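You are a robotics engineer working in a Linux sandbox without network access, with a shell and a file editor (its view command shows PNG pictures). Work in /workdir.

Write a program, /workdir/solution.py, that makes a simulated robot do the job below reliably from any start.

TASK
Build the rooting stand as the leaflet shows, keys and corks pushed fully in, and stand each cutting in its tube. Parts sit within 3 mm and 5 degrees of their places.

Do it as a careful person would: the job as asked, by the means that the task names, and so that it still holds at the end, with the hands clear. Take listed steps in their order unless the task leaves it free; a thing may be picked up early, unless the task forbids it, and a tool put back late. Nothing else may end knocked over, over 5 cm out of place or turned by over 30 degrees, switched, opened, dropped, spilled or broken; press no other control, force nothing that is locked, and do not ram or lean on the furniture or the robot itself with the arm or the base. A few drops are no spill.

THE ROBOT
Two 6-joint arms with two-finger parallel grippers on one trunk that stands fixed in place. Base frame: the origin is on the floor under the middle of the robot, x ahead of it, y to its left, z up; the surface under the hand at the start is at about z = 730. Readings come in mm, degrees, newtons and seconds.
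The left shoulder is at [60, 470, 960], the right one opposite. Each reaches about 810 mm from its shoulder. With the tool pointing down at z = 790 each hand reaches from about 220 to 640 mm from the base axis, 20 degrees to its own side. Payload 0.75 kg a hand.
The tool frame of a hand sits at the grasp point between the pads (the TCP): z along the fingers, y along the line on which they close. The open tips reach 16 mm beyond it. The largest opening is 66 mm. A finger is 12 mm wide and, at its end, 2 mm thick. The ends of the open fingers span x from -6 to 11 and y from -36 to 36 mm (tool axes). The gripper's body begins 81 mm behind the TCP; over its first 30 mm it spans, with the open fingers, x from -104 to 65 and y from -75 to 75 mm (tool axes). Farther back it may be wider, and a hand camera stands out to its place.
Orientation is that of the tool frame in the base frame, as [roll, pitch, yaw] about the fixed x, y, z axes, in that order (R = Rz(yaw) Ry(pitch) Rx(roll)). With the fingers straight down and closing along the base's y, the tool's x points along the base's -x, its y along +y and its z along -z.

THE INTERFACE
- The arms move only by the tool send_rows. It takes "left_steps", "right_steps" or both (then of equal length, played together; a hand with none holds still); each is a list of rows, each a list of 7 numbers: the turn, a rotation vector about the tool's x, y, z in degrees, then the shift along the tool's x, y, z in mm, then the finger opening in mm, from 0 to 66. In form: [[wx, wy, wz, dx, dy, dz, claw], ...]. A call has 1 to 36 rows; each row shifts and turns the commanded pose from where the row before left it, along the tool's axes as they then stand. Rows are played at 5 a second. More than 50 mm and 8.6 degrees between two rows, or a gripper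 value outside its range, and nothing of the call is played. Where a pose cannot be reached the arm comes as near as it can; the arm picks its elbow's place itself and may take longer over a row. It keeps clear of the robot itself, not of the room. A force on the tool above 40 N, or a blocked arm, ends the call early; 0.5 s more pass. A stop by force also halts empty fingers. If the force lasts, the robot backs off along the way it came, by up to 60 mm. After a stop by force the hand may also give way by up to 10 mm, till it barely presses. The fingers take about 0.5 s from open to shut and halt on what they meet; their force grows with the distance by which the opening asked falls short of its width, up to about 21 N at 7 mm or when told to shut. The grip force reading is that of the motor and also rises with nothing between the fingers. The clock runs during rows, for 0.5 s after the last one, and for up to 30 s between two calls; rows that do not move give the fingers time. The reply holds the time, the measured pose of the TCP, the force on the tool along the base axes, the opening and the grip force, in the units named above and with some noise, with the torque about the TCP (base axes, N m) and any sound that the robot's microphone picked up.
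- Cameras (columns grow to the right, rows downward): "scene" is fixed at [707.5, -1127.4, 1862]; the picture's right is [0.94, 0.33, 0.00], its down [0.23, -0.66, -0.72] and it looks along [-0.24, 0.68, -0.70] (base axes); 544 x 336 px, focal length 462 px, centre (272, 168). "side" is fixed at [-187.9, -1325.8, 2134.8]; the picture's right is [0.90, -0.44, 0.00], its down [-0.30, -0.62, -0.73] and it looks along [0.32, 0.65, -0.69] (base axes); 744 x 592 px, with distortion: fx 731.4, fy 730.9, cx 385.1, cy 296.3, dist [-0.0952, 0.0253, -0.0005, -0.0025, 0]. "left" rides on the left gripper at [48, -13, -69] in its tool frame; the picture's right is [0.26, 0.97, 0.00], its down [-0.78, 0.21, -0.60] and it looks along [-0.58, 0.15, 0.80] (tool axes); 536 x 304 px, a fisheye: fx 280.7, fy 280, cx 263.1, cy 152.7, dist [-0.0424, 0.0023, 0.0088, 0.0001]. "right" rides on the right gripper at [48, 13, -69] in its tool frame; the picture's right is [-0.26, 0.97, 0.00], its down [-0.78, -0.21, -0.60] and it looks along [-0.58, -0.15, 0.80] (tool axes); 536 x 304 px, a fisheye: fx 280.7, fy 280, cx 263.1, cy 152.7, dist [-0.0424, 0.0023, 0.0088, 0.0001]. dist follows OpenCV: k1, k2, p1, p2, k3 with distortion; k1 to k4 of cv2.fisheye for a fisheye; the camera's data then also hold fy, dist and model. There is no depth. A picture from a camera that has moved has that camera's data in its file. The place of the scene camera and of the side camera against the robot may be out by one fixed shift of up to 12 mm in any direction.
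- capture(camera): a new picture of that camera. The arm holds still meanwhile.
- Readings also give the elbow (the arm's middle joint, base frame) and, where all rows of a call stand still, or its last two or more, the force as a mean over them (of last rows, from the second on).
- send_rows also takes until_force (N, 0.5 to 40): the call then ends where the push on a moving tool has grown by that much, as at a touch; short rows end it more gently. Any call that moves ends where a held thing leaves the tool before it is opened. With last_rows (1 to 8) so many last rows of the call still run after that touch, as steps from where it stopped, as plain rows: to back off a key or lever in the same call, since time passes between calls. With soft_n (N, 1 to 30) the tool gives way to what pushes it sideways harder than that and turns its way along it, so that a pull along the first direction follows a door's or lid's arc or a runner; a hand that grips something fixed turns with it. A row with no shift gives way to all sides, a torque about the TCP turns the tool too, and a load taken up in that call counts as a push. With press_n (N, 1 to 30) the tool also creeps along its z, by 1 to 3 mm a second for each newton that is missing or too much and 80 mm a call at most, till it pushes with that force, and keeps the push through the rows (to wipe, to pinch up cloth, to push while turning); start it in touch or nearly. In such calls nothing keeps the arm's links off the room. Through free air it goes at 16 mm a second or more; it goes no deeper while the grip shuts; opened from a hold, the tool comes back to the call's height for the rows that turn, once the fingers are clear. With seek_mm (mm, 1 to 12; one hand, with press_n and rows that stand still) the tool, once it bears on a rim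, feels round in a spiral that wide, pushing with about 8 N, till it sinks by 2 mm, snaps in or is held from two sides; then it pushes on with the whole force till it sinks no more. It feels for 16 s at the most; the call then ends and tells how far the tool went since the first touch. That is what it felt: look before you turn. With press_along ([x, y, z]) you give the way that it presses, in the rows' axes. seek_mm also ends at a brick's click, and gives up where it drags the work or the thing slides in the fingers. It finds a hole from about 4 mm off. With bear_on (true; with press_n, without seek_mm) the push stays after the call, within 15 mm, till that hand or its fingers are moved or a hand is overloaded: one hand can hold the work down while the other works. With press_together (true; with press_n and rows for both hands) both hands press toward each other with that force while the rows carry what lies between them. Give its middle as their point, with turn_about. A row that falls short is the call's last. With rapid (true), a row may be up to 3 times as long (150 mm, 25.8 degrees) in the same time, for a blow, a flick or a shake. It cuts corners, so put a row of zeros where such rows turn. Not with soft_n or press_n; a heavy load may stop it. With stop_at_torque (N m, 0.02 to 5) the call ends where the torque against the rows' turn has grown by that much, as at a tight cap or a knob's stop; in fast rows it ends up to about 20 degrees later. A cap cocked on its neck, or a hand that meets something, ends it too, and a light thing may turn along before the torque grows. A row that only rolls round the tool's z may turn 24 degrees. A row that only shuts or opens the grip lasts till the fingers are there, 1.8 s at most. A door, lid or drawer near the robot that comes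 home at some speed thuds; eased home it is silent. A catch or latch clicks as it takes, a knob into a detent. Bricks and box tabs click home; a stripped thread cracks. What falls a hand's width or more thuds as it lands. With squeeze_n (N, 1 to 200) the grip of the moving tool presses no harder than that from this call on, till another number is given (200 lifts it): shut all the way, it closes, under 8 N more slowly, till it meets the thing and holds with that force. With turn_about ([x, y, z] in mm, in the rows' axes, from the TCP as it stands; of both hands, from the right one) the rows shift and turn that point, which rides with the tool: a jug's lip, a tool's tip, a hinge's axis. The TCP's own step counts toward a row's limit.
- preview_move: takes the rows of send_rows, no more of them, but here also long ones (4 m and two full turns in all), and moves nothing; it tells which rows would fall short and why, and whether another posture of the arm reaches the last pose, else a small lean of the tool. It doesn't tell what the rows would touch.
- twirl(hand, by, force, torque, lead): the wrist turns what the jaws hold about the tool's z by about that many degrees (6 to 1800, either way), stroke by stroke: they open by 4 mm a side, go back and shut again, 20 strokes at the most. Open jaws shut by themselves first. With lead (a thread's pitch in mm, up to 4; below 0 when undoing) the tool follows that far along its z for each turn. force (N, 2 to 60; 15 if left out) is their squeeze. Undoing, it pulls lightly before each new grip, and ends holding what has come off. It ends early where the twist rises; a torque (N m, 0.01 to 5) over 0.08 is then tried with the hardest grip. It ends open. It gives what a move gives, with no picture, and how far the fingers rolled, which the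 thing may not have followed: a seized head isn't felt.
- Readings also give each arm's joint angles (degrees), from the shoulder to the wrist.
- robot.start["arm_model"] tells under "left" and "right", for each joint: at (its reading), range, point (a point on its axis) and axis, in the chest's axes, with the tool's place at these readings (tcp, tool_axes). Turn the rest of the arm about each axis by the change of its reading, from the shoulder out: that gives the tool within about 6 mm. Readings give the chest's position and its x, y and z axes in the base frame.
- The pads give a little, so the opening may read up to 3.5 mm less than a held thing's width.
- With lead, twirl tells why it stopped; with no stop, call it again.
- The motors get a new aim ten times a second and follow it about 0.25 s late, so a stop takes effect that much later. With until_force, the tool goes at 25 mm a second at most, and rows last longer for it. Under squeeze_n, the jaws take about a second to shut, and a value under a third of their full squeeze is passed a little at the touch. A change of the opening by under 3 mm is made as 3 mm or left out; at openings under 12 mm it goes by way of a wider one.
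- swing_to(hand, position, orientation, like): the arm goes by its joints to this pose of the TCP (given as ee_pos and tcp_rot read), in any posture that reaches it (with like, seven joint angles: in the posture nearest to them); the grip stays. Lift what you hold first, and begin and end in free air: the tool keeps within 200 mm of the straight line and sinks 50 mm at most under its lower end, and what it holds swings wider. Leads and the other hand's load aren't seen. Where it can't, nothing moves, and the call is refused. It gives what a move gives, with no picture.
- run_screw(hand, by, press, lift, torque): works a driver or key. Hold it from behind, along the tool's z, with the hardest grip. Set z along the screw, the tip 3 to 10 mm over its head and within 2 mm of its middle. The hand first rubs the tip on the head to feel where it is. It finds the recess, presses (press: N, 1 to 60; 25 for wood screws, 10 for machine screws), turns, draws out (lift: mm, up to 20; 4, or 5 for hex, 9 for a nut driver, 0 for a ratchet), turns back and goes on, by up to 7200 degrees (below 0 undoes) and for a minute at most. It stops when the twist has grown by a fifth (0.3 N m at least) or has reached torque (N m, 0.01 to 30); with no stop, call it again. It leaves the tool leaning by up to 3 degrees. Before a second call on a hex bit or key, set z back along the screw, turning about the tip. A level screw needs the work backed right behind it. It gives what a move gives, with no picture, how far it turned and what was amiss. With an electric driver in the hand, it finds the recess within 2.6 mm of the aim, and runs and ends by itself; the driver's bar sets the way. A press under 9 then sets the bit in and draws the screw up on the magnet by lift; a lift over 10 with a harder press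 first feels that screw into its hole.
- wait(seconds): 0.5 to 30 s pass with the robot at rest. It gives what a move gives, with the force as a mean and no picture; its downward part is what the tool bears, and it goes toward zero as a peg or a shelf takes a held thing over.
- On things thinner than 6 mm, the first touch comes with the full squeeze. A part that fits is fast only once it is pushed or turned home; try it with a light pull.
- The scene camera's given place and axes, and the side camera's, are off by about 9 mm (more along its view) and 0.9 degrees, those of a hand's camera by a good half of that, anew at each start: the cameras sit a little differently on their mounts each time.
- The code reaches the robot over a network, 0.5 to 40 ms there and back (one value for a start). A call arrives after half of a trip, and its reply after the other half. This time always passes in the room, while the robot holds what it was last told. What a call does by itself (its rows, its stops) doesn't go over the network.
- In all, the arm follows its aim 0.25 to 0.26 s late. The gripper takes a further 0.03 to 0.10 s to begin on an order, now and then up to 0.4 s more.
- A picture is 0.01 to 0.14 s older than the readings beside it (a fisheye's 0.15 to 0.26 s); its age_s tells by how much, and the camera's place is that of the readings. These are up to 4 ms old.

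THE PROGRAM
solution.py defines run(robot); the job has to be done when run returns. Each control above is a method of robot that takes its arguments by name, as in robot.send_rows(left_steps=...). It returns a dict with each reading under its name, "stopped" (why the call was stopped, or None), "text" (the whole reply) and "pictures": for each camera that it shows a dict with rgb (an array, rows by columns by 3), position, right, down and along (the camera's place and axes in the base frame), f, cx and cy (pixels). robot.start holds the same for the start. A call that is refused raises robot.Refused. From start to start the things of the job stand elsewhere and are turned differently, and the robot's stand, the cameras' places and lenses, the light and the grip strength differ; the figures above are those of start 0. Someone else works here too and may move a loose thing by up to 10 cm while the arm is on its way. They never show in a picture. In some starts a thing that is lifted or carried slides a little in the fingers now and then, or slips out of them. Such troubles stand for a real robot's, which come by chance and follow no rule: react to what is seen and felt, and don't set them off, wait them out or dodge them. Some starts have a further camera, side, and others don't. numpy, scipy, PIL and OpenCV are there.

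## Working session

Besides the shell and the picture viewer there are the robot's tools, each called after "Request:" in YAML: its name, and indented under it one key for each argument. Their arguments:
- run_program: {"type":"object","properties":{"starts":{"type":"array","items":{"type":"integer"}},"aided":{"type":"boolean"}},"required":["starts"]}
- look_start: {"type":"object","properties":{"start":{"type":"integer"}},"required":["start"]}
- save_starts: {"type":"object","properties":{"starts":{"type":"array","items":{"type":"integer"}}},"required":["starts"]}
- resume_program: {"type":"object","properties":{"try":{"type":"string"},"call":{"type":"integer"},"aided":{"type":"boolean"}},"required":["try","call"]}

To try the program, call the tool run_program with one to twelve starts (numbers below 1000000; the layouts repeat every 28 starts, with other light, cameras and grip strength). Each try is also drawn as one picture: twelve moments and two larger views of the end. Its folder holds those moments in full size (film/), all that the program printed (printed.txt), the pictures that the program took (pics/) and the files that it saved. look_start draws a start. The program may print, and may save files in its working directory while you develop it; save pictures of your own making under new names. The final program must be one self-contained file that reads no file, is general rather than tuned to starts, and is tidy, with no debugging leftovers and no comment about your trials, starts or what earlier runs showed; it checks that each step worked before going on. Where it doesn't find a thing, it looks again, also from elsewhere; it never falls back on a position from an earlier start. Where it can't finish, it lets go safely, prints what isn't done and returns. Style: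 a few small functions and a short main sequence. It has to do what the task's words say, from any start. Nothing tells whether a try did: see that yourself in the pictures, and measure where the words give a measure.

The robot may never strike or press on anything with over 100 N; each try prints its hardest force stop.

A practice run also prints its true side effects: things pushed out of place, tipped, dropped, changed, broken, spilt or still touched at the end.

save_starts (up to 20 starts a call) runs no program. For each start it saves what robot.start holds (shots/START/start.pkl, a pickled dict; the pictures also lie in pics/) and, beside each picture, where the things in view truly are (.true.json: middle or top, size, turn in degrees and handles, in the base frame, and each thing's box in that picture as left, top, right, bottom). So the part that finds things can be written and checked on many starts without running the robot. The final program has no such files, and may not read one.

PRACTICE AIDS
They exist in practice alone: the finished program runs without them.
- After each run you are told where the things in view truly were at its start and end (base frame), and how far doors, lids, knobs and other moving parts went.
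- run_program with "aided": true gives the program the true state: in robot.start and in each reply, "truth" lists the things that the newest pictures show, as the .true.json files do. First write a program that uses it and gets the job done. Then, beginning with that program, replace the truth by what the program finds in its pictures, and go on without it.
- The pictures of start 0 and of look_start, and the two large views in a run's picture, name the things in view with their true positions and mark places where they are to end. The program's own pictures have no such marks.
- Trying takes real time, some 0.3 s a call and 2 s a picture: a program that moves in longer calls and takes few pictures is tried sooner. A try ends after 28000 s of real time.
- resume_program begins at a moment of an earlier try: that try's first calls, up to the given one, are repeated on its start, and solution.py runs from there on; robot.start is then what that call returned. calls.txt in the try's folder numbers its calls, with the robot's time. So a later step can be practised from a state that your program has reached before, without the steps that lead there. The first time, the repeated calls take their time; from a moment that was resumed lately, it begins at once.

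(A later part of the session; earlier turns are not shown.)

```bash
cd /workdir; cat src/e_find.py src/f_plan.py
```

```text
# ---------------------------------------------------------------- finding things

RANDOM = np.random.default_rng(0)


def likeness(kind, poses, masks):
    """For each pose, how much more of the kind's colour lies inside its outline than around it."""
    hull, sums = kind.hull, np.zeros((3, 2, len(poses)))
    fraction = np.arange(len(hull.P)) * .618 % 1
    for view, mask in masks.items():
        a, b = hull.facing(apply(inv(poses), [view.eye])[:, 0])
        rim = np.flatnonzero(a * b < 0)
        which, edge = np.divmod(rim, len(hull.P))
        outward = unit(abs(b.flat[rim])[:, None] * hull.N1[edge] + abs(a.flat[rim])[:, None] * hull.N2[edge])
        P, t = hull.P[edge], fraction[edge, None]
        points = np.array([P + (hull.piece_middle[edge] - P) * (.05 + .7 * t * t), P + outward * (1 + 9 * t * t)])
        pixels = view.project(np.einsum("nij,knj->kni", poses[which, :3, :3], points) + poses[which, :3, 3])
        seen = sample(mask, pixels) * min(1, 250 / norm(poses[:, :3, 3].mean(0) - view.eye))
        for i, values in enumerate((seen * sample(view.shade(kind.colour), pixels) / 255, seen, 0 * seen + 1)):
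            sums[i] += [np.bincount(which, v, len(poses)) for v in values]
    inside, around = sums[0] / (sums[1] + .08 * sums[2] + 1)
    return inside - around


def resting(kind, turns, middles):
    """Poses with these turns and middles, lifted or lowered to lie on the table or a little above it."""
    poses = turns.copy()
    poses[:, :3, 3] = middles - apply(turns, [kind.middle])[:, 0]
    foot = apply(poses, kind.solid.corners)[..., 2].min(1)
    poses[:, 2, 3] += np.clip(foot, *np.add(TABLE, kind.perch)) - foot
    return poses


def blobs(kind, views, masks, area, count):
    """The places where all views show a patch of the kind's colour."""
    x, y = np.meshgrid(np.arange(*area[:2], 4.), np.arange(*area[2:], 4.))
    width = np.median(kind.extent) / 4
    heights = resting(kind, kind.rests, np.zeros(3))[:, 2] @ [*kind.middle, 1]
    found = []
    for z in np.unique((heights // 6) * 6 + 3 + np.ptp(kind.perch) // 2):
        pixels = [v.project(np.dstack([x, y, z + 0 * x])) for v in views]
        seen = np.array([sample(m, p) for m, p in zip(masks.values(), pixels)], float)
        share = sum(sample(v.shade(kind.colour), p) * s for v, p, s in zip(views, pixels, seen))
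        share /= seen.sum(0) + .08 * len(views)
        patch = cv2.GaussianBlur(share, (0, 0), width / 4) - cv2.GaussianBlur(share, (0, 0), width)
        peaks = patch >= cv2.dilate(patch, np.ones((7, 7)))
        found += zip(patch[peaks], x[peaks], y[peaks], itertools.repeat(z))
    places = []
    for _, *place in sorted(found, reverse=True):
        if len(places) < count and all(norm(np.subtract(place, p)) > 25 for p in places):
            places.append(np.array(place))
    return places


def scatter(kind, poses, step, count):
    """The poses, each with random neighbours that are off by about this share of the kind's size."""
    poses = poses.repeat(count, 0)
    steps = RANDOM.normal(size=(len(poses), 6)) * step * (np.arange(len(poses)) % count > 0)[:, None]
    turns = np.tile(np.eye(4), (len(poses), 1, 1))
    turns[:, :3, :3] = Rotation.from_rotvec(steps[:, 3:] * kind.tilts(poses) * 1.5).as_matrix() @ poses[:, :3, :3]
    middles = kind.middle + steps[:, None, :3] * (kind.extent + kind.size / 5)
    return resting(kind, turns, apply(poses, middles)[:, 0])


def climb(kind, turns, place, masks, steps):
    """The likeliest pose near these turns and this place, by ever smaller random steps, with its likeness."""
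    poses = scatter(kind, resting(kind, turns, place), 1.5 * steps[0], 1 + int(1200 * steps[0]) // len(turns))
    for step in steps:
        best = np.argsort(-likeness(kind, poses, masks))[:2 + int(step * 50)]
        poses = scatter(kind, poses[best], step, 12)
    scores = likeness(kind, poses, masks)
    return scores.max(), poses[scores.argmax()]


def best_views(views, place, count=8):
    """The nearest views that show this place."""
    around = place + box(-20, 20, -20, 20, -5, 15)
    return sorted(views, key=lambda v: norm(v.eye - place) / (sample(v.free, v.project(around)).mean() + .01))[:count]


def search(kind, views, known, area, count=1, sure=True):
    """Parts of this kind in the area that no known part accounts for, the likeliest first."""
    masks = {v: v.unexplained([] if kind in CUTTINGS else known, kind.glass) for v in views}
    guesses = []
    for place in blobs(kind, views, masks, area, 3 * count + 3):
        near = {v: masks[v] for v in best_views(views, place)}
        turns = (kind.headings[:, None] @ kind.rests).reshape(-1, 4, 4)
        guesses.append((*climb(kind, turns, place, near, (.1, .08, .06, .04)), near))
    found = []
    for score, M, near in sorted(guesses, key=lambda g: -g[0]):
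        middle = apply(M, kind.middle)
        if len(found) < count and score > .1 and not any(p.covers(middle) for p in found):
            tries = [polish(kind, headings @ rest, middle, near, known)
                     for rest in kind.rests for headings in np.array_split(kind.headings, 2)]
            part = max(tries, key=lambda p: p.match + p.likeness)
            if (part.seen or not sure) and not any(p.covers(part.middle) for p in found):
                found.append(part)
    return found


def polish(kind, turns, middle, masks, known):
    """The part that fits best near this place, first by its colour and then by its edges."""
    return refit(kind, climb(kind, turns, middle, masks, np.geomspace(.08, .015, 7))[1], masks, known)


def refit(kind, M, masks, known):
    """The part whose edges fit best near this pose."""
    part = Part(kind, M)
    part.put(M, mm=4, degrees=kind.tilts(M) * 8 + (2 if kind in CUTTINGS else .05))
    part.match = adjust(list(masks), [part], [part.slack], known, np.geomspace(3, 1, 9))
    part.likeness = likeness(kind, part.pose[None], masks)[0]
    return part


def alignment(view, points, directions, poses, blur):
    """For each pose, how well these edges run along those of the picture."""
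    pixels, across = view.normals(apply(poses, points), directions @ poses[:, :3, :3].swapaxes(1, 2))
    x, y = np.moveaxis(across, -1, 0)
    seen = sample(view.free, pixels)
    along = (sample(view.grain(blur), pixels) * np.dstack([x * x - y * y, 2 * x * y])).sum(2)
    return (along * seen).sum(1) / (seen.sum(1) + .3 * len(points))


def slips(group, views, frame, spread, others):
    """Some moves in the plane of the frame's x and y after which these parts' edges lie well in the pictures."""
    outlines = {}
    for view in views:
        edges = [(inv(frame) @ part.pose, *seen_edges(view, part, others)) for part in group]
        P = np.concatenate([apply(M, P) for M, P, _ in edges])
        D = np.concatenate([D @ M[:3, :3].T for M, _, D in edges])
        if len(P) > 10:
            outlines[view] = P[::1 + len(P) // 150], D[::1 + len(P) // 150]
    for share in (.3, .6, 1, 1) if outlines else ():
        best = np.zeros((1, 3))
        for step, blur, count in ((share, 5, 700), (.25, 3, 30), (.12, 3, 30), (.06, 1.5, 30)):
            best = (best[:8, None] + RANDOM.normal(size=(count, 3)) * step).reshape(-1, 3)
            moves = spin(2, best[:, 2] * spread[2] * DEG)
            moves[:, :2, 3] = best[:, :2] * spread[:2]
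            scores = np.mean([alignment(v, *outline, frame @ moves, blur) for v, outline in outlines.items()], 0)
            order = np.argsort(.008 * (best ** 2).sum(1) - scores)
            best = best[order]
        yield frame @ moves[order[0]] @ inv(frame), .01 + .008 * (best[0] ** 2).sum()


def track(group, views, others, frame, spread, mm, degrees, enough):
    """Fits the group's first part anew, with what it carries. Unless it matches well enough, it may have slipped."""
    part, before, fits = group[0], group[0].pose, []
    slacks = [*(p.slack for p in group[1:]), *(v.hand_slack for v in views[:-1])]

    def restore(M, values):
        part.put(M, part.holder)
        for slack, x in zip(slacks, values):
            slack.x = x
        for view in views:
            view.update()

    values = [s.x for s in slacks]
    for move, doubt in itertools.chain([(np.eye(4), 0)], slips(group, views, frame, spread, others)):
        part.put(move @ before, part.holder, mm, degrees, move @ frame)
        match = adjust(views, group, [part.slack, *slacks], others, np.geomspace(4, 1, 9))
        fits.append((match - doubt, part.pose, [s.x for s in slacks]))
        restore(before, values)
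        if match > enough:
            break
    part.match, *best = max(fits, key=lambda fit: fit[0])
    restore(*best)


def learn_colours(arm, views):
    """Finds the table's tone in the arm's camera: the commonest of the greenest pixels."""
    tones = np.concatenate([v.tones()[v.free > 0][::20] for v in views])
    greenness = -tones[:, :2].sum(1)
    arm.table_tone = np.median(tones[abs(greenness - np.percentile(greenness, 90)) < .06], 0)


def fit_fingers(arm, views):
    """Finds where the camera sits on the hand from the fingers in its pictures."""
    fingers = [Part(Kind("finger", "black", Solid([tip])), arm.pose, arm) for tip in finger_pieces(views[0].opening)[:2]]
    adjust(views, fingers, arm.mount[1:], reaches=np.geomspace(25, 3, 12), roughly=True)
    adjust(views, fingers, arm.mount[1:], reaches=np.geomspace(3, 1, 6))
    arm.mount[1].keep(.3, .4)
    for view in views:
        view.mask_fingers()


def level(part, height, mm=6, degrees=3):
    """Takes the part as standing level at this height over the table."""
    M = part.pose
    flat = pose((0, 0, np.arctan2(M[1, 0], M[0, 0])), (*M[:2, 3], TABLE + height))
    part.put(flat, mm=(mm, mm, .2), degrees=(.02, .02, degrees))
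    return part


def table_edge(views):
    """The x at which the table begins."""
    x, y = np.meshgrid(np.arange(180., 360), np.arange(-400., 450, 10))
    pixels = [v.project(np.dstack([x, y, TABLE + 0 * x])) for v in views]
    votes = sum(sample(v.free, p) * (sample(np.maximum(v.shade("table"), v.shade("grey")), p) - 128.) for v, p in zip(views, pixels))
    return np.percentile(x[0, np.cumsum(votes, 1).argmin(1)], 30)


def calibrate(arms, views):
    """Finds the joints' offsets and the cameras' places from the large flat things, and gives those things."""
    for arm in arms:
        own = [v for v in views if v.arm is arm]
        learn_colours(arm, own)
        fit_fingers(arm, own)
    slacks = [s for arm in arms for s in (*arm.offsets, arm.mount[1])]
    parts = [level(search(BASE, views, [], (280, 680, -160, 260), sure=False)[0], 0, 15, 6)]
    adjust(views, parts, slacks + [parts[0].slack], reaches=np.geomspace(20, 3, 15), roughly=True)
    adjust(views, parts, slacks + [parts[0].slack], reaches=np.geomspace(4, 1.5, 9))
    y = parts[0].middle[1]
    for kind, height, area in ((WIDE_RAIL, 8, (300, 680, y + 60, 560)), (NARROW_RAIL, 8, (300, 680, y + 60, 560)),
                               (LEFT_MAT, 0, (300, 680, y + 60, 560)), (RIGHT_MAT, 0, (300, 680, -440, y - 60))):
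        parts.append(level(search(kind, views, parts, area, sure=False)[0], height))
    slacks += [p.slack for p in parts]
    adjust(views, parts, slacks, reaches=np.geomspace(10, 3, 6), roughly=True)
    adjust(views, parts, slacks, reaches=np.geomspace(4, 1.5, 9))
    adjust(views, parts, slacks + [v.hand_slack for v in views], reaches=(1.5, 1, 1, 1, 1, 1))
    return parts


# ---------------------------------------------------------------- planning

UP = np.array([0, 0, 1.])
PAD = shift(4.5, 0, 8)
BODY = ([(0, y, -97, 18) for y in (-62, -31, 0, 31, 62)] + [(48, y, -85, 21) for y in (-12, 12)]
        + [(-40, 0, -110, 28), (-70, 0, -112, 28), (-94, 0, -118, 28), (0, 0, -128, 26), (0, 0, -165, 35), (0, 0, -200, 33)])
DETOURS = np.radians([(0, -back, bend, 0, 0, 0) for back, bend in ((0, 0), (5, 0), (10, 0), (18, 0), (30, 0), (20, 25), (40, 40))])
PLATFORM = Part(Kind("robot", "", Solid([box(-100, 177, -600, 600, -50, 105)], step=50)), shift(z=TABLE))


def finger_spheres():
    """Rows of (x, y, z, radius) that fill one shut finger."""
    rows = []
    for z in (12, 8, 3, -3, -10, -19, -30, -44, -60, -76):
        x0, x1, y0, y1 = (np.interp(z, (-56, -31, 13), v) for v in ((-27, -16, -.5), (29, 18, 9.6), (3.4, 3.4, -.6), (27, 20.5, .2)))
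        r = (y1 - y0) / 2
        rows += [(x, y0 + r, z, r) for x in np.linspace(x0 + r, x1 - r, 3)]
    return np.array(rows)


HAND = np.r_[finger_spheres(), finger_spheres() * [1, -1, 1, 1], BODY]
HAND_OPENS = np.outer(np.sign(HAND[:, 1]) * (HAND[:, 2] > -80), [0, .5, 0])


def clearance(centres, radii, obstacles):
    """How far each set of spheres keeps from the table and the obstacles, up to 30 mm."""
    gaps = np.minimum(centres[..., 2] - TABLE, 30 + radii).ravel()
    for part in obstacles:
        bulk, local = part.kind.bulk, apply(inv(part.pose), centres.reshape(-1, 3))
        near = np.maximum(bulk.low - local, local - bulk.high).max(1) < gaps
        if near.any():
            gaps[near] = np.minimum(gaps[near], bulk.distance(local[near], True))
    return gaps.reshape(centres.shape[:-1]) - radii


def hand_room(poses, openings, obstacles):
    """The hand's clearance in each pose; the thin fingertips may come closer than the rest."""
    centres = apply(poses, HAND[:, :3] + np.multiply.outer(openings, HAND_OPENS))
    return (clearance(centres, HAND[:, 3], obstacles) + np.interp(HAND[:, 2], (-80, -20, 12), (-6, 0, 4))).min(-1)


def part_room(kind, poses, obstacles):
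    points = np.concatenate(kind.bulk.frames)
    return clearance(apply(poses, points[::1 + len(points) // 60]), 0, obstacles).min(-1)


def joint_room(side, poses):
    """How many degrees the joints keep from their limits."""
    joints = joints_for(side, poses)
    return np.minimum(joints - JOINT_LOW, JOINT_HIGH - joints).min(-1) / DEG


def comfort(side, poses, openings, ways, obstacles):
    """How well the hand can work at each pose, also when shifted by each way and when drawn back (0 if it can't)."""
    stations = np.array([poses, poses @ shift(z=-35), *(shift(*way) @ poses for way in ways)])
    joints = joints_for(side, stations)
    ease = joint_room(side, stations).min(0) * (np.ptp(joints, axis=0).max(-1) < 60 * DEG)
    room, fit = np.zeros(len(poses)), (ease > 0) & (poses[:, 2, 2] < .1)
    if fit.any():
        room[fit] = np.min([hand_room(M[fit], openings[fit], obstacles) for M in stations[:2]], 0)
    lean, camera_up = np.arccos(np.clip(-poses[:, 2, 2], -1, 1)), poses[:, 2, 0]
    steadiness = np.interp(joints[0, :, 2] / DEG, (20, 65), (.5, 1))
    return (np.clip(ease / 10, 0, 1) ** .5 * np.clip(room / 10, 0, 1) * np.exp(-lean ** 2 / 2) * steadiness
            * np.interp(camera_up, (-1, -.2), (.3, 1)))


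def grasps(kind):
    """The tool's poses in a part's frame at which it can be pinched, with the widths, the openings before and a rank."""
    leans = (spin(1, np.arange(36) * 10 * DEG)[:, None] @ circle(2)).reshape(-1, 4, 4) @ inv(PAD)
    closing = (turn(z=np.pi / 2), np.eye(4), turn(x=np.pi / 2))
    leans = leans @ shift(z=-2.5 * (kind is KEY))
    rows = [(shift(*point) @ closing[axis] @ leans, *np.outer([width, min(width + gap, 66), 1 if i == 0 else .7], np.ones(72)))
            for i, (point, axis, width) in enumerate(PINCHES[kind]) for gap in (10, 20)]
    return [np.concatenate(column) for column in zip(*rows)]


def best_by_grasp(side, kind, place, ways, obstacles):
    """For each grasp, its comfort at the best of the place's like turns, and that turn of the place."""
    tools, _, openings, ranks = grasps(kind)
    places = place @ kind.symmetries
    values = comfort(side, (places[:, None] @ tools).reshape(-1, 4, 4), np.tile(openings, len(places)), ways,
                     [*obstacles, Part(kind, place)]).reshape(len(places), -1)
    return values.max(0) * ranks ** .5, places[values.argmax(0)]


Move = namedtuple("Move", "comfort arm grasp width opening start end")


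def reachings(arms, kind, place, obstacles, ways=(45 * UP,)):
    return {arm: best_by_grasp(arm.side, kind, place, ways, obstacles) for arm in arms}


def best_move(kind, taking, putting):
    """The arm and the grasp that are most comfortable both for taking a part and for putting it down."""
    moves = []
    for arm in taking:
        (first, starts), (second, ends) = taking[arm], putting[arm]
        i = (first * second).argmax()
        moves.append(Move(first[i] * second[i], arm, *(column[i] for column in grasps(kind)[:3]), starts[i], ends[i]))
    return max(moves, key=lambda move: move.comfort)


def free_spots(kind, parts, edge):
    """Poses in which such a part could be put down on the table, on a mat or in the rack, with room around it."""
    grid = np.array(list(itertools.product(np.arange(edge + 45, 600, 15), np.arange(-180, 330, 15), (TABLE, TABLE + 8))))
    ring = np.r_[[(0, 0, 12)], turned((12, kind.size / 2 + 8))[::2]]
    grid = grid[abs(clearance(grid[:, None] + ring, 0, parts) - 12).max(1) < 1.5]
    roominess = np.minimum(clearance(grid[:, None] + turned((30, 25), (60, 45))[::4], 0, parts).mean(1), 29)
    places, spots = [], []
    for place in grid[np.argsort(abs(grid[:, :2] - (430, 20)).sum(1) / 100 - roominess)]:
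        if len(places) < 4 and all(norm(place - p) > 70 for p in places):
            places.append(place)
    for place, rest in itertools.product(places, SET_DOWN.get(kind, [])):
        for M in turn(z=RANDOM.uniform(0, 1)) @ circle(6) @ turn(*np.radians(rest)):
            spots.append(shift(*place - [*apply(M, kind.middle)[:2], apply(M, kind.solid.corners)[:, 2].min()]) @ M)
    for mat, hole in itertools.product([p for p in parts if p.kind is RIGHT_MAT], RACK_HOLES.get(kind, [])):
        if part_room(kind, mat.pose[None] @ shift(*hole) @ shift(z=38), parts) > 2:
            spots += list(mat.pose @ shift(*hole) @ circle(12)[:1 if kind is TUBE else 6])
    return spots


def stopover(arms, kind, taking, putting, spots, obstacles):
    """The best move to one of these spots, counting in how well the part can go on from there."""
    best = Move(0, *[None] * 6)
    for spot in spots:
        between = reachings(arms, kind, spot, obstacles)
        move = best_move(kind, taking, between)
        move = move._replace(comfort=move.comfort * (.05 + best_move(kind, between, putting).comfort))
        best = max(best, move, key=lambda m: m.comfort)
    return best


def room_with_load(arm, joints, parts):
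    """The clearance of the forearm, of the hand and of what it holds, in each of these postures."""
    poses, obstacles = tool_pose(arm.side, joints), [p for p in parts if p.holder is not arm] + arm.partner.body
    rooms = [part_room(p.kind, poses @ inv(arm.pose) @ p.pose, obstacles) for p in parts if p.holder is arm]
    forearm = clearance(apply(tool_pose(arm.side, joints, 3), np.outer(np.arange(60, 300, 40), UP)), 36, obstacles).min(-1)
    return np.min([hand_room(poses, np.full(len(poses), arm.width), obstacles), forearm, *rooms], 0)


def route(arm, joints, parts):
    """Joint angles that lead to the given ones, raised or drawn in as far as is needed to keep clear, or None."""
    ends, best = np.array([arm.joints, joints]), (-np.inf, None, None)
    for detours in sorted(itertools.product(DETOURS, repeat=2), key=lambda pair: abs(np.array(pair)).sum()):
        vias = np.clip(ends + detours, np.minimum(ends, JOINT_LOW), np.maximum(ends, JOINT_HIGH))
        corners = [ends[0], *vias[np.any(detours, axis=1)], ends[1]]
        path = np.r_[ends[:1], sweep(arm.side, corners, 12)]
        room, places = room_with_load(arm, path, parts), tool_pose(arm.side, path)[:, :3, 3]
        slopes = [room[i] + .25 * norm(places - places[i], axis=1) - 2 for i in (0, -1)]
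        spare = (room - np.minimum(np.minimum(*slopes), 20)).min()
        if spare > best[0]:
            best = spare, corners, room.min() > min(room[0], 3) - 4
        if spare >= 0:
            break
    return sweep(arm.side, best[1]) if best[2] else None


def viewpoints(arm, place, distance, count, parts, steep=.85):
    """Joint angles from which the arm's camera sees the place from well apart, the nearest first."""
    leans = spin(1, np.radians([180, 165, 150, 135, 120, 105]))
    sight = apply(arm.mount[0], distance * unit(np.array([0, -.3, 1])))
    poses = shift(*place) @ (circle(16)[:, None, None] @ leans[:, None] @ circle(12)).reshape(-1, 4, 4) @ shift(*-sight)
    joints = joints_for(arm.side, poses[joint_room(arm.side, poses) > 4])
    if len(joints):
        joints = joints[room_with_load(arm, joints, parts) > 18]
    eyes = (tool_pose(arm.side, joints) @ arm.mount[0])[:, :3, 3]
    lines = place + (eyes - place)[:, None] * np.linspace(.15, .8, 12)[:, None]
    merit = np.clip(clearance(lines, 0, [p for p in parts if not p.covers(place)] + arm.partner.body).min(1), 0, 8) / 8
    chosen, directions = [arm.joints], unit(eyes - place)
    apart = 1 - 2 * abs(directions[:, 2] - steep)
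    for _ in range(min(count, len(joints))):
        i = (merit + apart - .12 * norm(joints - chosen[-1], axis=1)).argmax()
        apart = np.minimum(apart, 1.3 * norm(np.cross(directions, directions[i]), axis=1))
        chosen.append(joints[i])
    return chosen[1:]
```

```bash
cd /workdir; cat src/g_job.py; cat w/x_dev.py; cat w/p1.py w/sub.py w/build.py w/par.sh
```

```text
# ---------------------------------------------------------------- the job

SURVEY = np.radians([
    [15, 5, 95, 15, 45, -150], [20, 25, 70, -15, 80, -135], [30, 35, 45, 0, 95, -135], [55, 10, 95, -30, 55, -150],
    [45, 15, 80, -30, 70, -60], [25, 15, 80, 15, 75, 15], [10, -15, 115, 15, 95, 15], [60, 40, 40, 0, 115, 30],
    [40, 5, 95, 0, 65, 60], [60, 40, 50, -15, 55, 135], [40, 45, 35, 15, 85, 105], [5, 15, 90, 30, 50, 135]])
PARK = np.radians([-20, -15, 100, 0, 85, 0])
MIRROR = {"left": np.array([-1, 1, 1, -1, 1, -1]), "right": 1}

# A part's place in the base's frame and the way back out of it. Along that way, the part comes free at depth,
# is safely guided from guided on, and may be let go at loose.
Step = namedtuple("Step", "kind place way depth guided loose")
ENDS = [turn(z=a) for a in (0, np.pi)]
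STEPS = [*(Step(UPRIGHT, shift(x, 0, 6.6), UP, 13.4, 0, 0) for x in MORTISES[::-1]),
         Step(WIDE_RAIL, shift(z=42.8), UP, 64.6, 0, 0), Step(NARROW_RAIL, shift(z=75.8), UP, 31.6, 0, 0),
         *(Step(KEY, end @ shift(-95.2, 0, 87.1), -end[:3, 0], 28.1, 19, 10) for end in ENDS),
         *(Step(TUBE, shift(x, 0, 6), UP, 79.8, 67, 2) for x in SOCKETS[::-1]),
         *(Step(CORK, shift(x, 0, 94), UP, 12, 4, 1) for x in SOCKETS[::-1]),
         *(Step(kind, shift(x, 0, 9) @ turn(z=60 * DEG), UP, 106, 92, 5) for kind, x in zip(CUTTINGS, SOCKETS[::-1]))]


class Failed(Exception):
    """Something has not worked; the step can be begun again."""


class Job:
    """The two arms and all that is known about the things on the table."""

    def __init__(self, robot):
        self.arms = [Arm(robot, side) for side in SHOULDERS]
        self.arms[0].partner, self.arms[1].partner = self.arms[::-1]
        self.parts = [PLATFORM]

    def others(self, part):
        return [p for p in self.parts if p is not part]

    def with_fitted(self, part):
        return [part, *(p for p in self.parts if p.holder is part)]

    def loose(self, *kinds):
        return [p for p in self.parts if p.kind in kinds and not p.holder]

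    def travel(self, arm, joints):
        """Takes an arm to these joint angles, if there is a clear way."""
        path = route(arm, joints, self.parts)
        if path is not None and not arm.follow(path):
            raise Failed("the arm was stopped on its way")
        return path is not None

    def park(self, arm):
        joints = PARK * MIRROR[arm.side]
        if abs(arm.joints - joints).max() > 5 * DEG and not self.travel(arm, joints):
            raise Failed("the arm has no clear way back")

    def go(self, arm, target):
        self.park(arm.partner)
        if joint_room(arm.side, target) < -3 or not self.travel(arm, joints_for(arm.side, target)):
            raise Failed("the arm has no clear way")

    def look_from(self, arm, postures):
        return [arm.look() for joints in postures if self.travel(arm, joints)]

    def look_at(self, place, distance):
        arm = self.arms[int(place[1] < 70)]
        self.park(arm.partner)
        arm.grip(66)
        return self.look_from(arm, viewpoints(arm, place, distance, 3, self.parts))

    def look_around(self, variation=0):
        views = []
        for arm in self.arms:
            self.park(arm.partner)
            arm.grip(66)
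            views += self.look_from(arm, SURVEY * MIRROR[arm.side] + RANDOM.uniform(-1, 1, SURVEY.shape) * variation * DEG)
        return views

    def survey(self):
        """Looks over the table with both hands, and finds everything on it."""
        views = self.look_around()
        parts = calibrate(self.arms, views)
        self.base, left, right = parts[0], parts[3].middle[1], parts[4].middle[1]
        self.edge, self.lane = table_edge(views), (left + right) / 2
        parts += search(UPRIGHT, views, parts[:3], (300, 700, left - 130, left), 2)
        for kind, area in ((LEAFLET, (620, 850, -300, 200)), (TRAY, (300, 700, -650, -300))):
            parts += search(kind, views, parts, area, sure=False)
        parts += [Part(GAP, shift(self.edge, 0, TABLE)), Part(CLUTTER, parts[3].pose)]
        for kind, count in (*((kind, 1) for kind in CUTTINGS), (KEY, 2), (CORK, 3), (TUBE, 3)):
            across = (left - 260, left + 115) if kind is KEY else (right - 160, left - 100)
            parts += search(kind, views, parts, (self.edge, 780, *across), count)
        self.parts += parts

    def locate(self, part):
        """Looks closely at a loose part, and farther around if it has been moved; gives the close views."""
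        kind, others, close = part.kind, self.others(part), 130 + part.kind.size / 2
        for distance, reach in ((close, 35), (340, 140), (close, 35)):
            x, y, _ = part.middle
            views = self.look_at(part.middle, distance)
            masks = {v: v.unexplained([] if kind in CUTTINGS else others, kind.glass) for v in views}
            found = [refit(kind, part.pose, masks, others), *search(kind, views, others, (x - reach, x + reach, y - reach, y + reach))]
            best = max(found, key=lambda p: p.match + p.likeness)
            if best.seen:
                part.put(best.pose)
                if distance == close:
                    return views
        if part is not self.base:
            self.parts.remove(part)
        raise Failed(f"the {kind.name} isn't to be seen")

    def take(self, part, move, views):
        """Pinches a part, with two looks at it on the way in."""
        arm = move.arm
        arm.grip(move.opening)
        self.go(arm, move.start @ move.grasp @ shift(z=-35))
        part.put(move.start, mm=2, degrees=part.kind.tilts(move.start) * 3 + .3)
        for back, tolerance, tries in ((18, 3, 2), (0, 1.5, 4)):
            views = [*views, arm.look()]
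            adjust(views, [part], [part.slack, *(v.hand_slack for v in views[:-1])], self.parts)
            part.match = adjust(views[-1:], [part], [part.slack], self.parts, (1,))
            if part.match < .4:
                raise Failed(f"the {part.kind.name} has been moved")
            arm.settle(part.pose @ move.grasp @ shift(z=-back), tolerance, tries)
        arm.grip(0)
        if abs(arm.width + 1 - move.width) > 3:
            arm.open_and_leave(move.opening)
            raise Failed(f"the {part.kind.name} isn't between the fingers")
        part.put(arm.pose @ inv(move.grasp), arm)
        part.width, part.origin = arm.width, part.pose

    def release(self, part, opening, holder=None):
        arm = part.holder
        part.put(part.pose, holder, .5, .5)
        arm.open_and_leave(opening)

    def track_anchor(self, anchor, views):
        """Finds the stand or a mat as it lies to the hand in the last of these views."""
        for view in views[:-1]:
            view.hand_slack.keep(1.5, .2)
        track(self.with_fitted(level(anchor, 0)), views, self.parts, anchor.pose, (8, 8, 3), (2.5, 2.5, 1), (.3, .3, 1.5), .62)
        for view in views:
            view.hand_slack.keep(0, 0)

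    def sight(self, part, anchor, count):
        """Finds the held part and what it goes into; the free hand looks from so many new sides."""
        arm, watcher = part.holder, part.holder.partner
        if arm.width < part.width - 3:
            part.put(part.pose)
            raise Failed(f"the {part.kind.name} has slipped out of the fingers")
        watcher.grip(66)
        views = self.look_from(watcher, viewpoints(watcher, part.pose[:3, 3], 220, count, self.parts, .5))
        views = [*(views or [watcher.look()]), arm.look()]
        self.track_anchor(anchor, views)
        track([part], views, self.parts, arm.pose @ PAD @ turn(x=np.pi / 2), (7, 7, 10), (2, 2, 1), (1.5, 1.5, 4), .7)
        return views

    def insert(self, part, anchor, step):
        """Brings the held part before its place and eases it in; where it catches, looks and tries again."""
        arm, over = part.holder, UP * (1 - step.way[2])

        def tool(out, aside=(0, 0, 0)):
            return anchor.pose @ shift(*step.way * out + aside) @ step.place @ inv(part.pose) @ arm.pose

        def left():
            return (inv(anchor.pose) @ part.pose - step.place)[:3, 3] @ step.way

        def back_off(out):
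            arm.line(shift(*anchor.pose[:3, :3] @ step.way * (out - left())) @ arm.pose)

        def ease(until):
            wiggles = 0
            while left() > until + .5 and wiggles < 2:
                before = left()
                goal = max(before - (4 if before > step.depth - 12 else 6), until - 1.5)
                arm.line(tool(goal), touching=True)
                if before - left() < .3 * (before - goal):
                    if left() < until + 2:
                        break
                    across = np.cross(step.way, (0, 1, 0))
                    ring = [tool(left() - 2, np.cos(a) * across * 1.2 + (0, 2.2 * np.sin(a), 0)) for a in np.arange(1, 11) * np.pi / 4]
                    arm.follow(joints_for(arm.side, np.array([*ring, tool(left() - 2)])), touching=True)
                    wiggles = wiggles + 1 if before - left() < 2 else 0

        self.go(arm, tool(step.depth + 12, 4 * over))
        self.sight(part, anchor, 2)
        for attempt in range(7):
            if step.guided and left() < step.depth + 5:
                back_off(step.depth + 5)
            elif left() > step.depth + 6:
                arm.line(tool(step.depth + 5, 3 * over))
            arm.settle(tool(min(left() + 3, step.depth + 3)), 1, 4)
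            ease(step.guided)
            self.sight(part, anchor, attempt % 2 * 2)
            if left() < step.guided + 4:
                return ease(step.loose if step.guided else left())
        back_off(step.depth + 12)
        raise Failed(f"the {part.kind.name} won't go in")

    def lift(self, part):
        """Lifts the held part until it is clear."""
        heights = np.arange(45, 130, 20)
        room = part_room(part.kind, np.array([shift(z=z) @ part.pose for z in heights]), self.others(part))
        part.holder.line(shift(z=heights[np.argmax(room > 2)]) @ part.holder.pose)

    def set_down(self, part, place):
        """Lowers the held part to a place on the table, on a mat or in a rack."""
        mat = min(self.loose(LEFT_MAT, RIGHT_MAT), key=lambda p: norm(p.middle - place[:3, 3]))
        racked = part_room(part.kind, shift(6, 6, 6) @ place[None], [mat])[0] < 0
        self.insert(part, mat, Step(part.kind, inv(mat.pose) @ place, UP, 34 if racked else 3, 0, 0))

    def work_at(self, poses, opening):
        """Takes the arm that finds it easiest to a little before the easiest of these poses; gives both."""
        poses = poses.reshape(-1, 4, 4)
        ease = np.array([comfort(arm.side, poses, np.full(len(poses), opening), [], self.parts) for arm in self.arms])
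        i, j = np.unravel_index(ease.argmax(), ease.shape)
        arm, on_base = self.arms[i], inv(self.base.pose) @ poses[j]
        arm.grip(opening)
        self.go(arm, poses[j] @ shift(z=-25))
        self.track_anchor(self.base, [arm.look()])
        return arm, self.base.pose @ on_base

    def squeeze_key(self, key, step):
        """Pinches the key's head and the upright together."""
        out = (inv(self.base.pose) @ key.pose - step.place)[:3, 3] @ step.way
        pinch = step.place @ shift(-8 - out / 2, 0, 9.5) @ turn(y=-14 * DEG) @ turn(z=np.pi / 2) @ turn(y=np.pi)
        poses = self.base.pose @ pinch @ spin(1, np.array([0, -.3, .3]))[:, None] @ circle(2) @ shift(-4.5, 0, -13)
        arm, target = self.work_at(poses, min(out + 44, 66))
        arm.settle(target @ shift(z=-8), 2)
        arm.settle(target, 1.2, 3)
        arm.grip(0)
        arm.grip(arm.width + 12)
        arm.grip(0)
        arm.open_and_leave(arm.width + 12)
        return arm

    def press_cork(self, cork, step):
        """Presses the cork down with the fingertips on its rim."""
        leans = spin(1, np.pi + np.radians([0, -12, 12, -24, 24]))
        top = self.base.pose @ step.place @ shift(z=max(21, cork.middle[2] - TABLE - step.place[2, 3] + 10.5) + 2)
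        arm, target = self.work_at(top @ circle(24)[:, None] @ leans @ shift(-4.5, 0, -13), 17)
        arm.settle(shift(z=2) @ target, 1.2)
        arm.line(shift(z=-4) @ target, touching=True)
        arm.send([arm.aim] * 10, press_n=25, press_along=(-UP @ arm.pose[:3, :3]).tolist())
        arm.line(shift(z=10) @ target)
        arm.line(arm.pose @ shift(z=-25))
        return arm

    def check(self, part, step, arm):
        """Looks from two sides how far the part is from its place."""
        watcher = arm.partner
        watcher.grip(66)
        views = [*self.look_from(watcher, viewpoints(watcher, part.middle, 220, 1, self.parts, .5)), arm.look()]
        self.track_anchor(self.base, views)
        frame = self.base.pose @ step.place @ turn(x=np.pi / 2)
        track([part], views, self.parts, frame, 1 + 9 * abs(step.way[[0, 2, 1]]), 2, 2, .72)
        part.put(part.pose, self.base, .5, .5)
        return norm(part.middle - apply(self.base.pose @ step.place, part.kind.middle))

    def set_aside(self, part, views, putting, keep_free=()):
        """Puts a part down where it is out of the way and easier to take on to its place."""
        others, kind = self.others(part), part.kind
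        spots = free_spots(kind, [*others, *keep_free], self.edge)
        move = stopover(self.arms, kind, reachings(self.arms, kind, part.pose, others), putting, spots, others)
        if not move.comfort:
            raise Failed(f"the {kind.name} can't be reached")
        self.take(part, move, views)
        self.lift(part)
        self.set_down(part, move.end)
        self.release(part, move.opening)

    def putting(self, step, base):
        way = base[:3, :3] @ step.way * (step.depth + 12)
        putting = reachings(self.arms, step.kind, base @ step.place, self.parts, (way, way + 10 * UP))
        if step.kind is KEY:
            for values, _ in putting.values():
                values *= grasps(KEY)[0][:, 0, 0] < -.5
        return putting

    def move_base(self):
        """Draws the base to where both arms can work on it, after clearing its way."""
        base = self.base
        place = shift(max(345, self.edge + 100), np.clip(20, self.lane - 32, self.lane + 32), TABLE) @ turn(z=30 * DEG)
        way = min(inv(base.pose) @ place @ BASE.symmetries, key=lambda D: norm(rotvec(D)))
        swept = [Part(BASE, base.pose @ pose(rotvec(way) * t, way[:3, 3] * t)) for t in np.linspace(0, 1, 8)]
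        for part in self.loose(KEY, TUBE, CORK):
            if part_room(part.kind, shift(z=3) @ part.pose[None], swept) < 0 or min(BASE.solid.distance(apply(inv(p.pose), part.middle)) for p in swept) < 28:
                step = next(s for s in STEPS if s.kind is part.kind)
                self.set_aside(part, self.locate(part), self.putting(step, place), swept)
        views = self.locate(base)
        others = self.others(base)
        move = best_move(BASE, reachings(self.arms, BASE, base.pose, others), reachings(self.arms, BASE, place, others))
        self.take(base, move, views)
        move.arm.line(shift(z=2) @ move.end @ move.grasp, 8)
        move.arm.line(move.end @ move.grasp)
        self.release(base, move.opening)
        self.locate(base)
        if base.pose[:2, 0] @ place[:2, 0] < 0:
            base.put(base.pose @ turn(z=np.pi))

    def fit(self, step):
        """Brings a part to its place in the stand."""
        kind, putting = step.kind, self.putting(step, self.base.pose)

        def direct(part):
            return best_move(kind, reachings(self.arms, kind, part.pose, self.others(part)), putting)

        if not self.loose(kind):
            self.parts += search(kind, self.look_around(5), self.parts, (self.edge, 780, -500, 480))
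        if not self.loose(kind):
            raise Failed(f"no {kind.name} is to be found")
        part = max(self.loose(kind), key=lambda p: direct(p).comfort)
        for _ in range(3):
            views = self.locate(part)
            if direct(part).comfort > .04:
                break
            self.set_aside(part, views, putting)
        move = direct(part)
        self.take(part, move, views)
        self.lift(part)
        self.insert(part, self.base, step._replace(place=inv(self.base.pose) @ move.end))
        self.release(part, move.opening, self.base)
        if kind in (KEY, CORK):
            self.check(part, step, move.arm)
            arm = (self.squeeze_key if kind is KEY else self.press_cork)(part, step)
            part.put(self.base.pose @ step.place, self.base)
            self.check(part, step, arm)
        else:
            part.put(self.base.pose @ step.place, self.base)
            self.check(part, step, move.arm)

    def put_back(self):
        """Puts whatever a hand holds down where it was taken from."""
        for part in [p for p in self.parts if p.holder in self.arms]:
            with suppress(Failed):
                self.lift(part)
                self.set_down(part, part.origin)
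            if part.holder:
                self.release(part, min(part.width + 12, 66))

    def attempt(self, action, *arguments):
        """Does one step of the job, and begins it again where it fails."""
        for tries_left in range(3, -1, -1):
            try:
                return action(*arguments)
            except Failed as trouble:
                print(f"Trouble: {trouble}.")
                self.put_back()
                if not tries_left:
                    raise
import sys,pickle,time,os,io,json,traceback; sys.path.insert(0,'/workdir/w'); import rec
np.set_printoptions(precision=1,suppress=True,linewidth=200)
CFG=json.load(open('/workdir/w/cfg.json'))
KINDS={k.name:k for k in(BASE,WIDE_RAIL,NARROW_RAIL,UPRIGHT,KEY,TUBE,CORK,*CUTTINGS,LEFT_MAT,RIGHT_MAT,TRAY,LEAFLET,GAP,CLUTTER,PLATFORM.kind,HAND_BULK,FOREARM)}
CLASSES={c.__name__:c for c in(Job,Arm,Part,Slack,Step,Move,View)}
LOG=None; T0=time.process_time()
def log(*a):
    if LOG: print(f'[{ROBOT.n}]',*a,file=LOG,flush=True)
class Saver(pickle.Pickler):
    def persistent_id(s,o):
        if isinstance(o,Kind): return 'k'+o.name
        if isinstance(o,rec.Rec): return 'robot'
        if isinstance(o,type) and o.__name__ in CLASSES: return 'c'+o.__name__
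    def reducer_override(s,o):
        if type(o) in(Job,Arm,Part,Slack): return object.__new__,(type(o),),o.__dict__
        if type(o) is View: return object.__new__,(View,),dict(o.__dict__,shades={},rgb=o.rgb.astype(np.float16))
        return NotImplemented
def restore(path,robot):
    class L(pickle.Unpickler):
        def persistent_load(s,i): return robot if i=='robot' else KINDS[i[1:]] if i[0]=='k' else CLASSES[i[1:]]
    return L(open(path,'rb')).load()
def dpose(A,B): D=inv(B)@A; return np.r_[A[:3,3]-B[:3,3],B[:3,:3]@rotvec(D)/DEG]
def brief(M): return f"({M[0,3]:.0f},{M[1,3]:.0f},{M[2,3]-TABLE:.0f})t{np.arccos(np.clip(M[2,2],-1,1))/DEG:.0f}h{np.arctan2(M[1,0],M[0,0])/DEG:.0f}"
def wrap(owner,name,after):
    f=getattr(owner,name) if not isinstance(owner,dict) else owner[name]
    def g(*a,**k):
        r=f(*a,**k); after(r,*a,**k); return r
    owner.__setitem__(name,g) if isinstance(owner,dict) else setattr(owner,name,g)
def said():
    t=ROBOT.last['text']; return ' '.join(l[:160] for l in t.split('\n') if any(w in l.lower() for w in('sound','stop','reach','click','felt','seek','press')))
def rel(job,p):
    M=inv(job.base.pose)@p.pose; return f"{M[:3,3]} z{M[:2,2]/DEG} h{np.arctan2(M[1,0],M[0,0])/DEG:.1f}"
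def true_rel(p=None):
    T=ROBOT.last.get('truth') or []; b=[t for t in T if t['name']=='stand base']
    if not b: return ''
    B=shift(*b[0]['centre'])@turn(z=b[0]['yaw']*DEG)@shift(z=-10); out='TRUE '
    for t in T:
        c=apply(inv(B),t['centre'])
        if t is not b[0] and (p is None or t['name'].split()[-1] in(p.kind.name.split()[-1],'collar'*(p.kind is CORK)) and norm(np.array(t['centre'])-p.middle)<30+60*(p.kind in CUTTINGS)) and abs(c[0])<150 and abs(c[1])<30: out+=f"{t['name'][-4:]}{c.round()}t{t['tilt']} "
    return out
def dump(name,job,views):
    for i,v in enumerate(views):
        im=cv2.resize((255*(np.clip(v.rgb[...,::-1],0,255)/255)**.7).astype(np.uint8),None,fx=2,fy=2,interpolation=cv2.INTER_CUBIC)
        for p in job.parts:
            if p.kind in PINCHES and norm(p.middle-v.eye)<330:
                for u in (v.project(apply(p.pose_in(v),seen_edges(v,p,job.parts)[0]))+.5)*2-.5: cv2.circle(im,(int(round(u[0])),int(round(u[1]))),1,(255,255,0) if not isinstance(p.holder,Arm) else(0,0,255),-1)
        cv2.imwrite(f'd{ROBOT.n:04d}_{name}{i}.jpg',im)
wrap(Arm,'line',lambda r,a,t,*x,**k: log('  line',dpose(a.pose,t),'F',a.force,'' if r else 'STOP',said()))
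wrap(Arm,'grip',lambda r,a,o,**k: log('  grip',o,a.width,said()))
wrap(Job,'travel',lambda r,j,a,q: log('  go' if r else 'NOWAY',a.side,(q/DEG).round(),'err',dpose(a.pose,tool_pose(a.side,q))[:3],said()))
wrap(globals(),'search',lambda r,k,*a,**kw: log('search',k.name,[f'{brief(p.pose)} {p.match:.2f}+{p.likeness:.2f}' for p in r]))
wrap(Job,'locate',lambda r,j,p: (log('located',p.kind.name,brief(p.pose)),CFG.get('dump') and dump('loc',j,r)))
wrap(Job,'set_aside',lambda r,j,p,*a: log('aside',p.kind.name,brief(p.pose)))
wrap(Job,'take',lambda r,j,p,m,*a: log('took',p.kind.name,f'm{p.match:.2f} comfort {m.comfort:.2f} w{m.width} lean {np.arccos(-m.grasp[2,2])/DEG:.0f}',brief(p.pose)))
def _sight(vs,j,p,an,n):
    log('sight',rel(j,p),f'm{p.match:.2f} hand',(inv(p.holder.pose)@p.pose)[:3,3],'base',brief(an.pose),f'{an.match:.2f}',true_rel(p))
    if CFG.get('dump'): dump('sight',j,vs)
wrap(Job,'sight',_sight)
def _check(r,j,p,*a):
    log('checked',f'{r:.1f}',rel(j,p),f'm{p.match:.2f} base {j.base.match:.2f}',true_rel(p))
    if CFG.get('dump'): dump('check',j,LAST[-2:])
import collections; LAST=[]; wrap(Arm,'look',lambda r,a: (LAST.append(r),LAST.__delitem__(slice(0,-4)))); wrap(Job,'check',_check)
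wrap(Arm,'send',lambda r,a,aims,**k: ('press_n' in k or 'sound' in ROBOT.last['text'].lower()) and log('  pushed' if k else '  heard',brief(a.pose),a.force,said()))
_init=Failed.__init__
Failed.__init__=lambda s,m: (_init(s,m),log('FAIL',m))[0]
def run(robot):
    global LOG,ROBOT
    ROBOT=robot=rec.Rec(robot); LOG=open('log.txt','w')
    if CFG.get('resume'):
        robot.n,first,job=restore('/workdir/runs/'+CFG['resume'],robot)
    else: first,job=0,Job(robot)
    stages=[job.survey,job.move_base]+[lambda s=s: job.fit(s) for s in STEPS]
    try:
        for i in range(first,min(CFG.get('stop',99),len(stages))):
            pickle.dump([(p.kind.name,p.pose) for p in job.parts],open(f'parts{i}.pkl','wb')); log('==== stage',i,f'cpu {time.process_time()-T0:.0f}'); job.attempt(stages[i])
            Saver(open(f'ck{i+1}.pkl','wb')).dump((robot.n,i+1,job)); log('ck',i+1)
    except Exception: log(traceback.format_exc()); print(traceback.format_exc()[-100:])
    for a in job.arms:
        with suppress(Failed): job.park(a)
    log('end',true_rel())
exec(open('/workdir/w/off.py').read())
K={k.name:k for k in(*KN.values(),LEFT_MAT,RIGHT_MAT,LEAFLET,TRAY,GAP,CLUTTER)}
def scene(s):
    c=pickle.load(open(f'/workdir/w/cal_{s}.pkl','rb')); return [Part(K[n],M) for n,M in c['parts']+c['small']]+[PLATFORM]
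def steps(order=(0,1,2)):
    up=np.array([0,0,1.])
    S=[(UPRIGHT,shift(x,0,5.6),up*35) for x in MORTISES]+[(WIDE_RAIL,shift(z=42),up*85),(NARROW_RAIL,shift(z=74.6),up*52)]
    S+=[(KEY,turn(z=a)@shift(-95.2,0,86),np.array([-45*np.cos(a),0,0])) for a in(0,np.pi)]
    S+=[(TUBE,shift(x,0,8),up*97) for x in SOCKETS[::-1]]+[(CORK,shift(x,0,96),up*32) for x in SOCKETS[::-1]]
    return S+[(k,shift(x,0,11)@turn(z=60*DEG),up*126) for k,x in zip(CUTTINGS,SOCKETS[::-1])]
if __name__=='__main__':
  parts=scene(0); 
  pick={}
  for k in(UPRIGHT,WIDE_RAIL,NARROW_RAIL,KEY,TUBE,CORK,*CUTTINGS):
    side='left' if k in(UPRIGHT,WIDE_RAIL,NARROW_RAIL,KEY) else 'right'
    p=[p for p in parts if p.kind is k and p.pose[2,2]>.95][0]; pick[k]=best_by_grasp(side,k,[p.pose],[(0,0,50)],parts)[0]
  print({k.name:round(v.max(),2) for k,v in pick.items()})
  for x,y in((340,20),(380,-20),(380,20),(380,60),(420,20),(460,20)):
    for yaw in map(int,sys.argv[1:]):
        B=shift(x,y,TABLE)@turn(z=yaw*DEG); obs=[p for p in parts if p.kind in(LEFT_MAT,RIGHT_MAT,LEAFLET,PLATFORM.kind)]+[Part(BASE,B)]; out=[]
        for k,G,w in steps():
            side='left' if k in(UPRIGHT,WIDE_RAIL,NARROW_RAIL,KEY) else 'right'; obs.append(Part(k,B@G))
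            v,_=best_by_grasp(side,k,[B@G],[B[:3,:3]@w],obs); i=(v*pick[k]).argmax(); g=grasps(k)[0][i]
            out.append(f"{v[i]*pick[k][i]/pick[k].max()*99:2.0f}/{np.arccos(-g[2,2])/DEG:2.0f}")
        print(x,y,f'{yaw:4d}',' '.join(out))
def sub(f,a,b,n=1):
    p=f if '/' in f else f'/workdir/src/{f}'; s=open(p).read(); assert s.count(a)>=1,(f,a); open(p,'w').write(s.replace(a,b) if n==0 else s.replace(a,b,n))
def between(f,a,b,new):
    p=f if '/' in f else f'/workdir/src/{f}'; s=open(p).read(); i=s.index(a); j=s.index(b,i) if b else len(s); open(p,'w').write(s[:i]+new+s[j:])
import sys,glob
def source(files=None): return ''.join(open(f).read() for f in sorted(glob.glob('/workdir/src/*.py')) if not files or f.split('/')[-1][0] in files)
if __name__=='__main__':
    open('/workdir/solution.py','w').write(source()+''.join('\n\n'+open(f).read() for f in sys.argv[1:]))
#!/bin/bash
# par.sh script starts...
export OMP_NUM_THREADS=1 OPENBLAS_NUM_THREADS=1
f=$1; shift; a=("$@"); n=$(( (${#a[@]}+1)/2 ))
python3 $f ${a[@]:0:$n} > /workdir/w/o1.txt 2>&1 &
python3 $f ${a[@]:$n} > /workdir/w/o2.txt 2>&1; wait
cat /workdir/w/o1.txt /workdir/w/o2.txt | sed 's/np.float64//g;s/array//g;s/  */ /g;s/\b0\.\([0-9]\)/.\1/g'
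```

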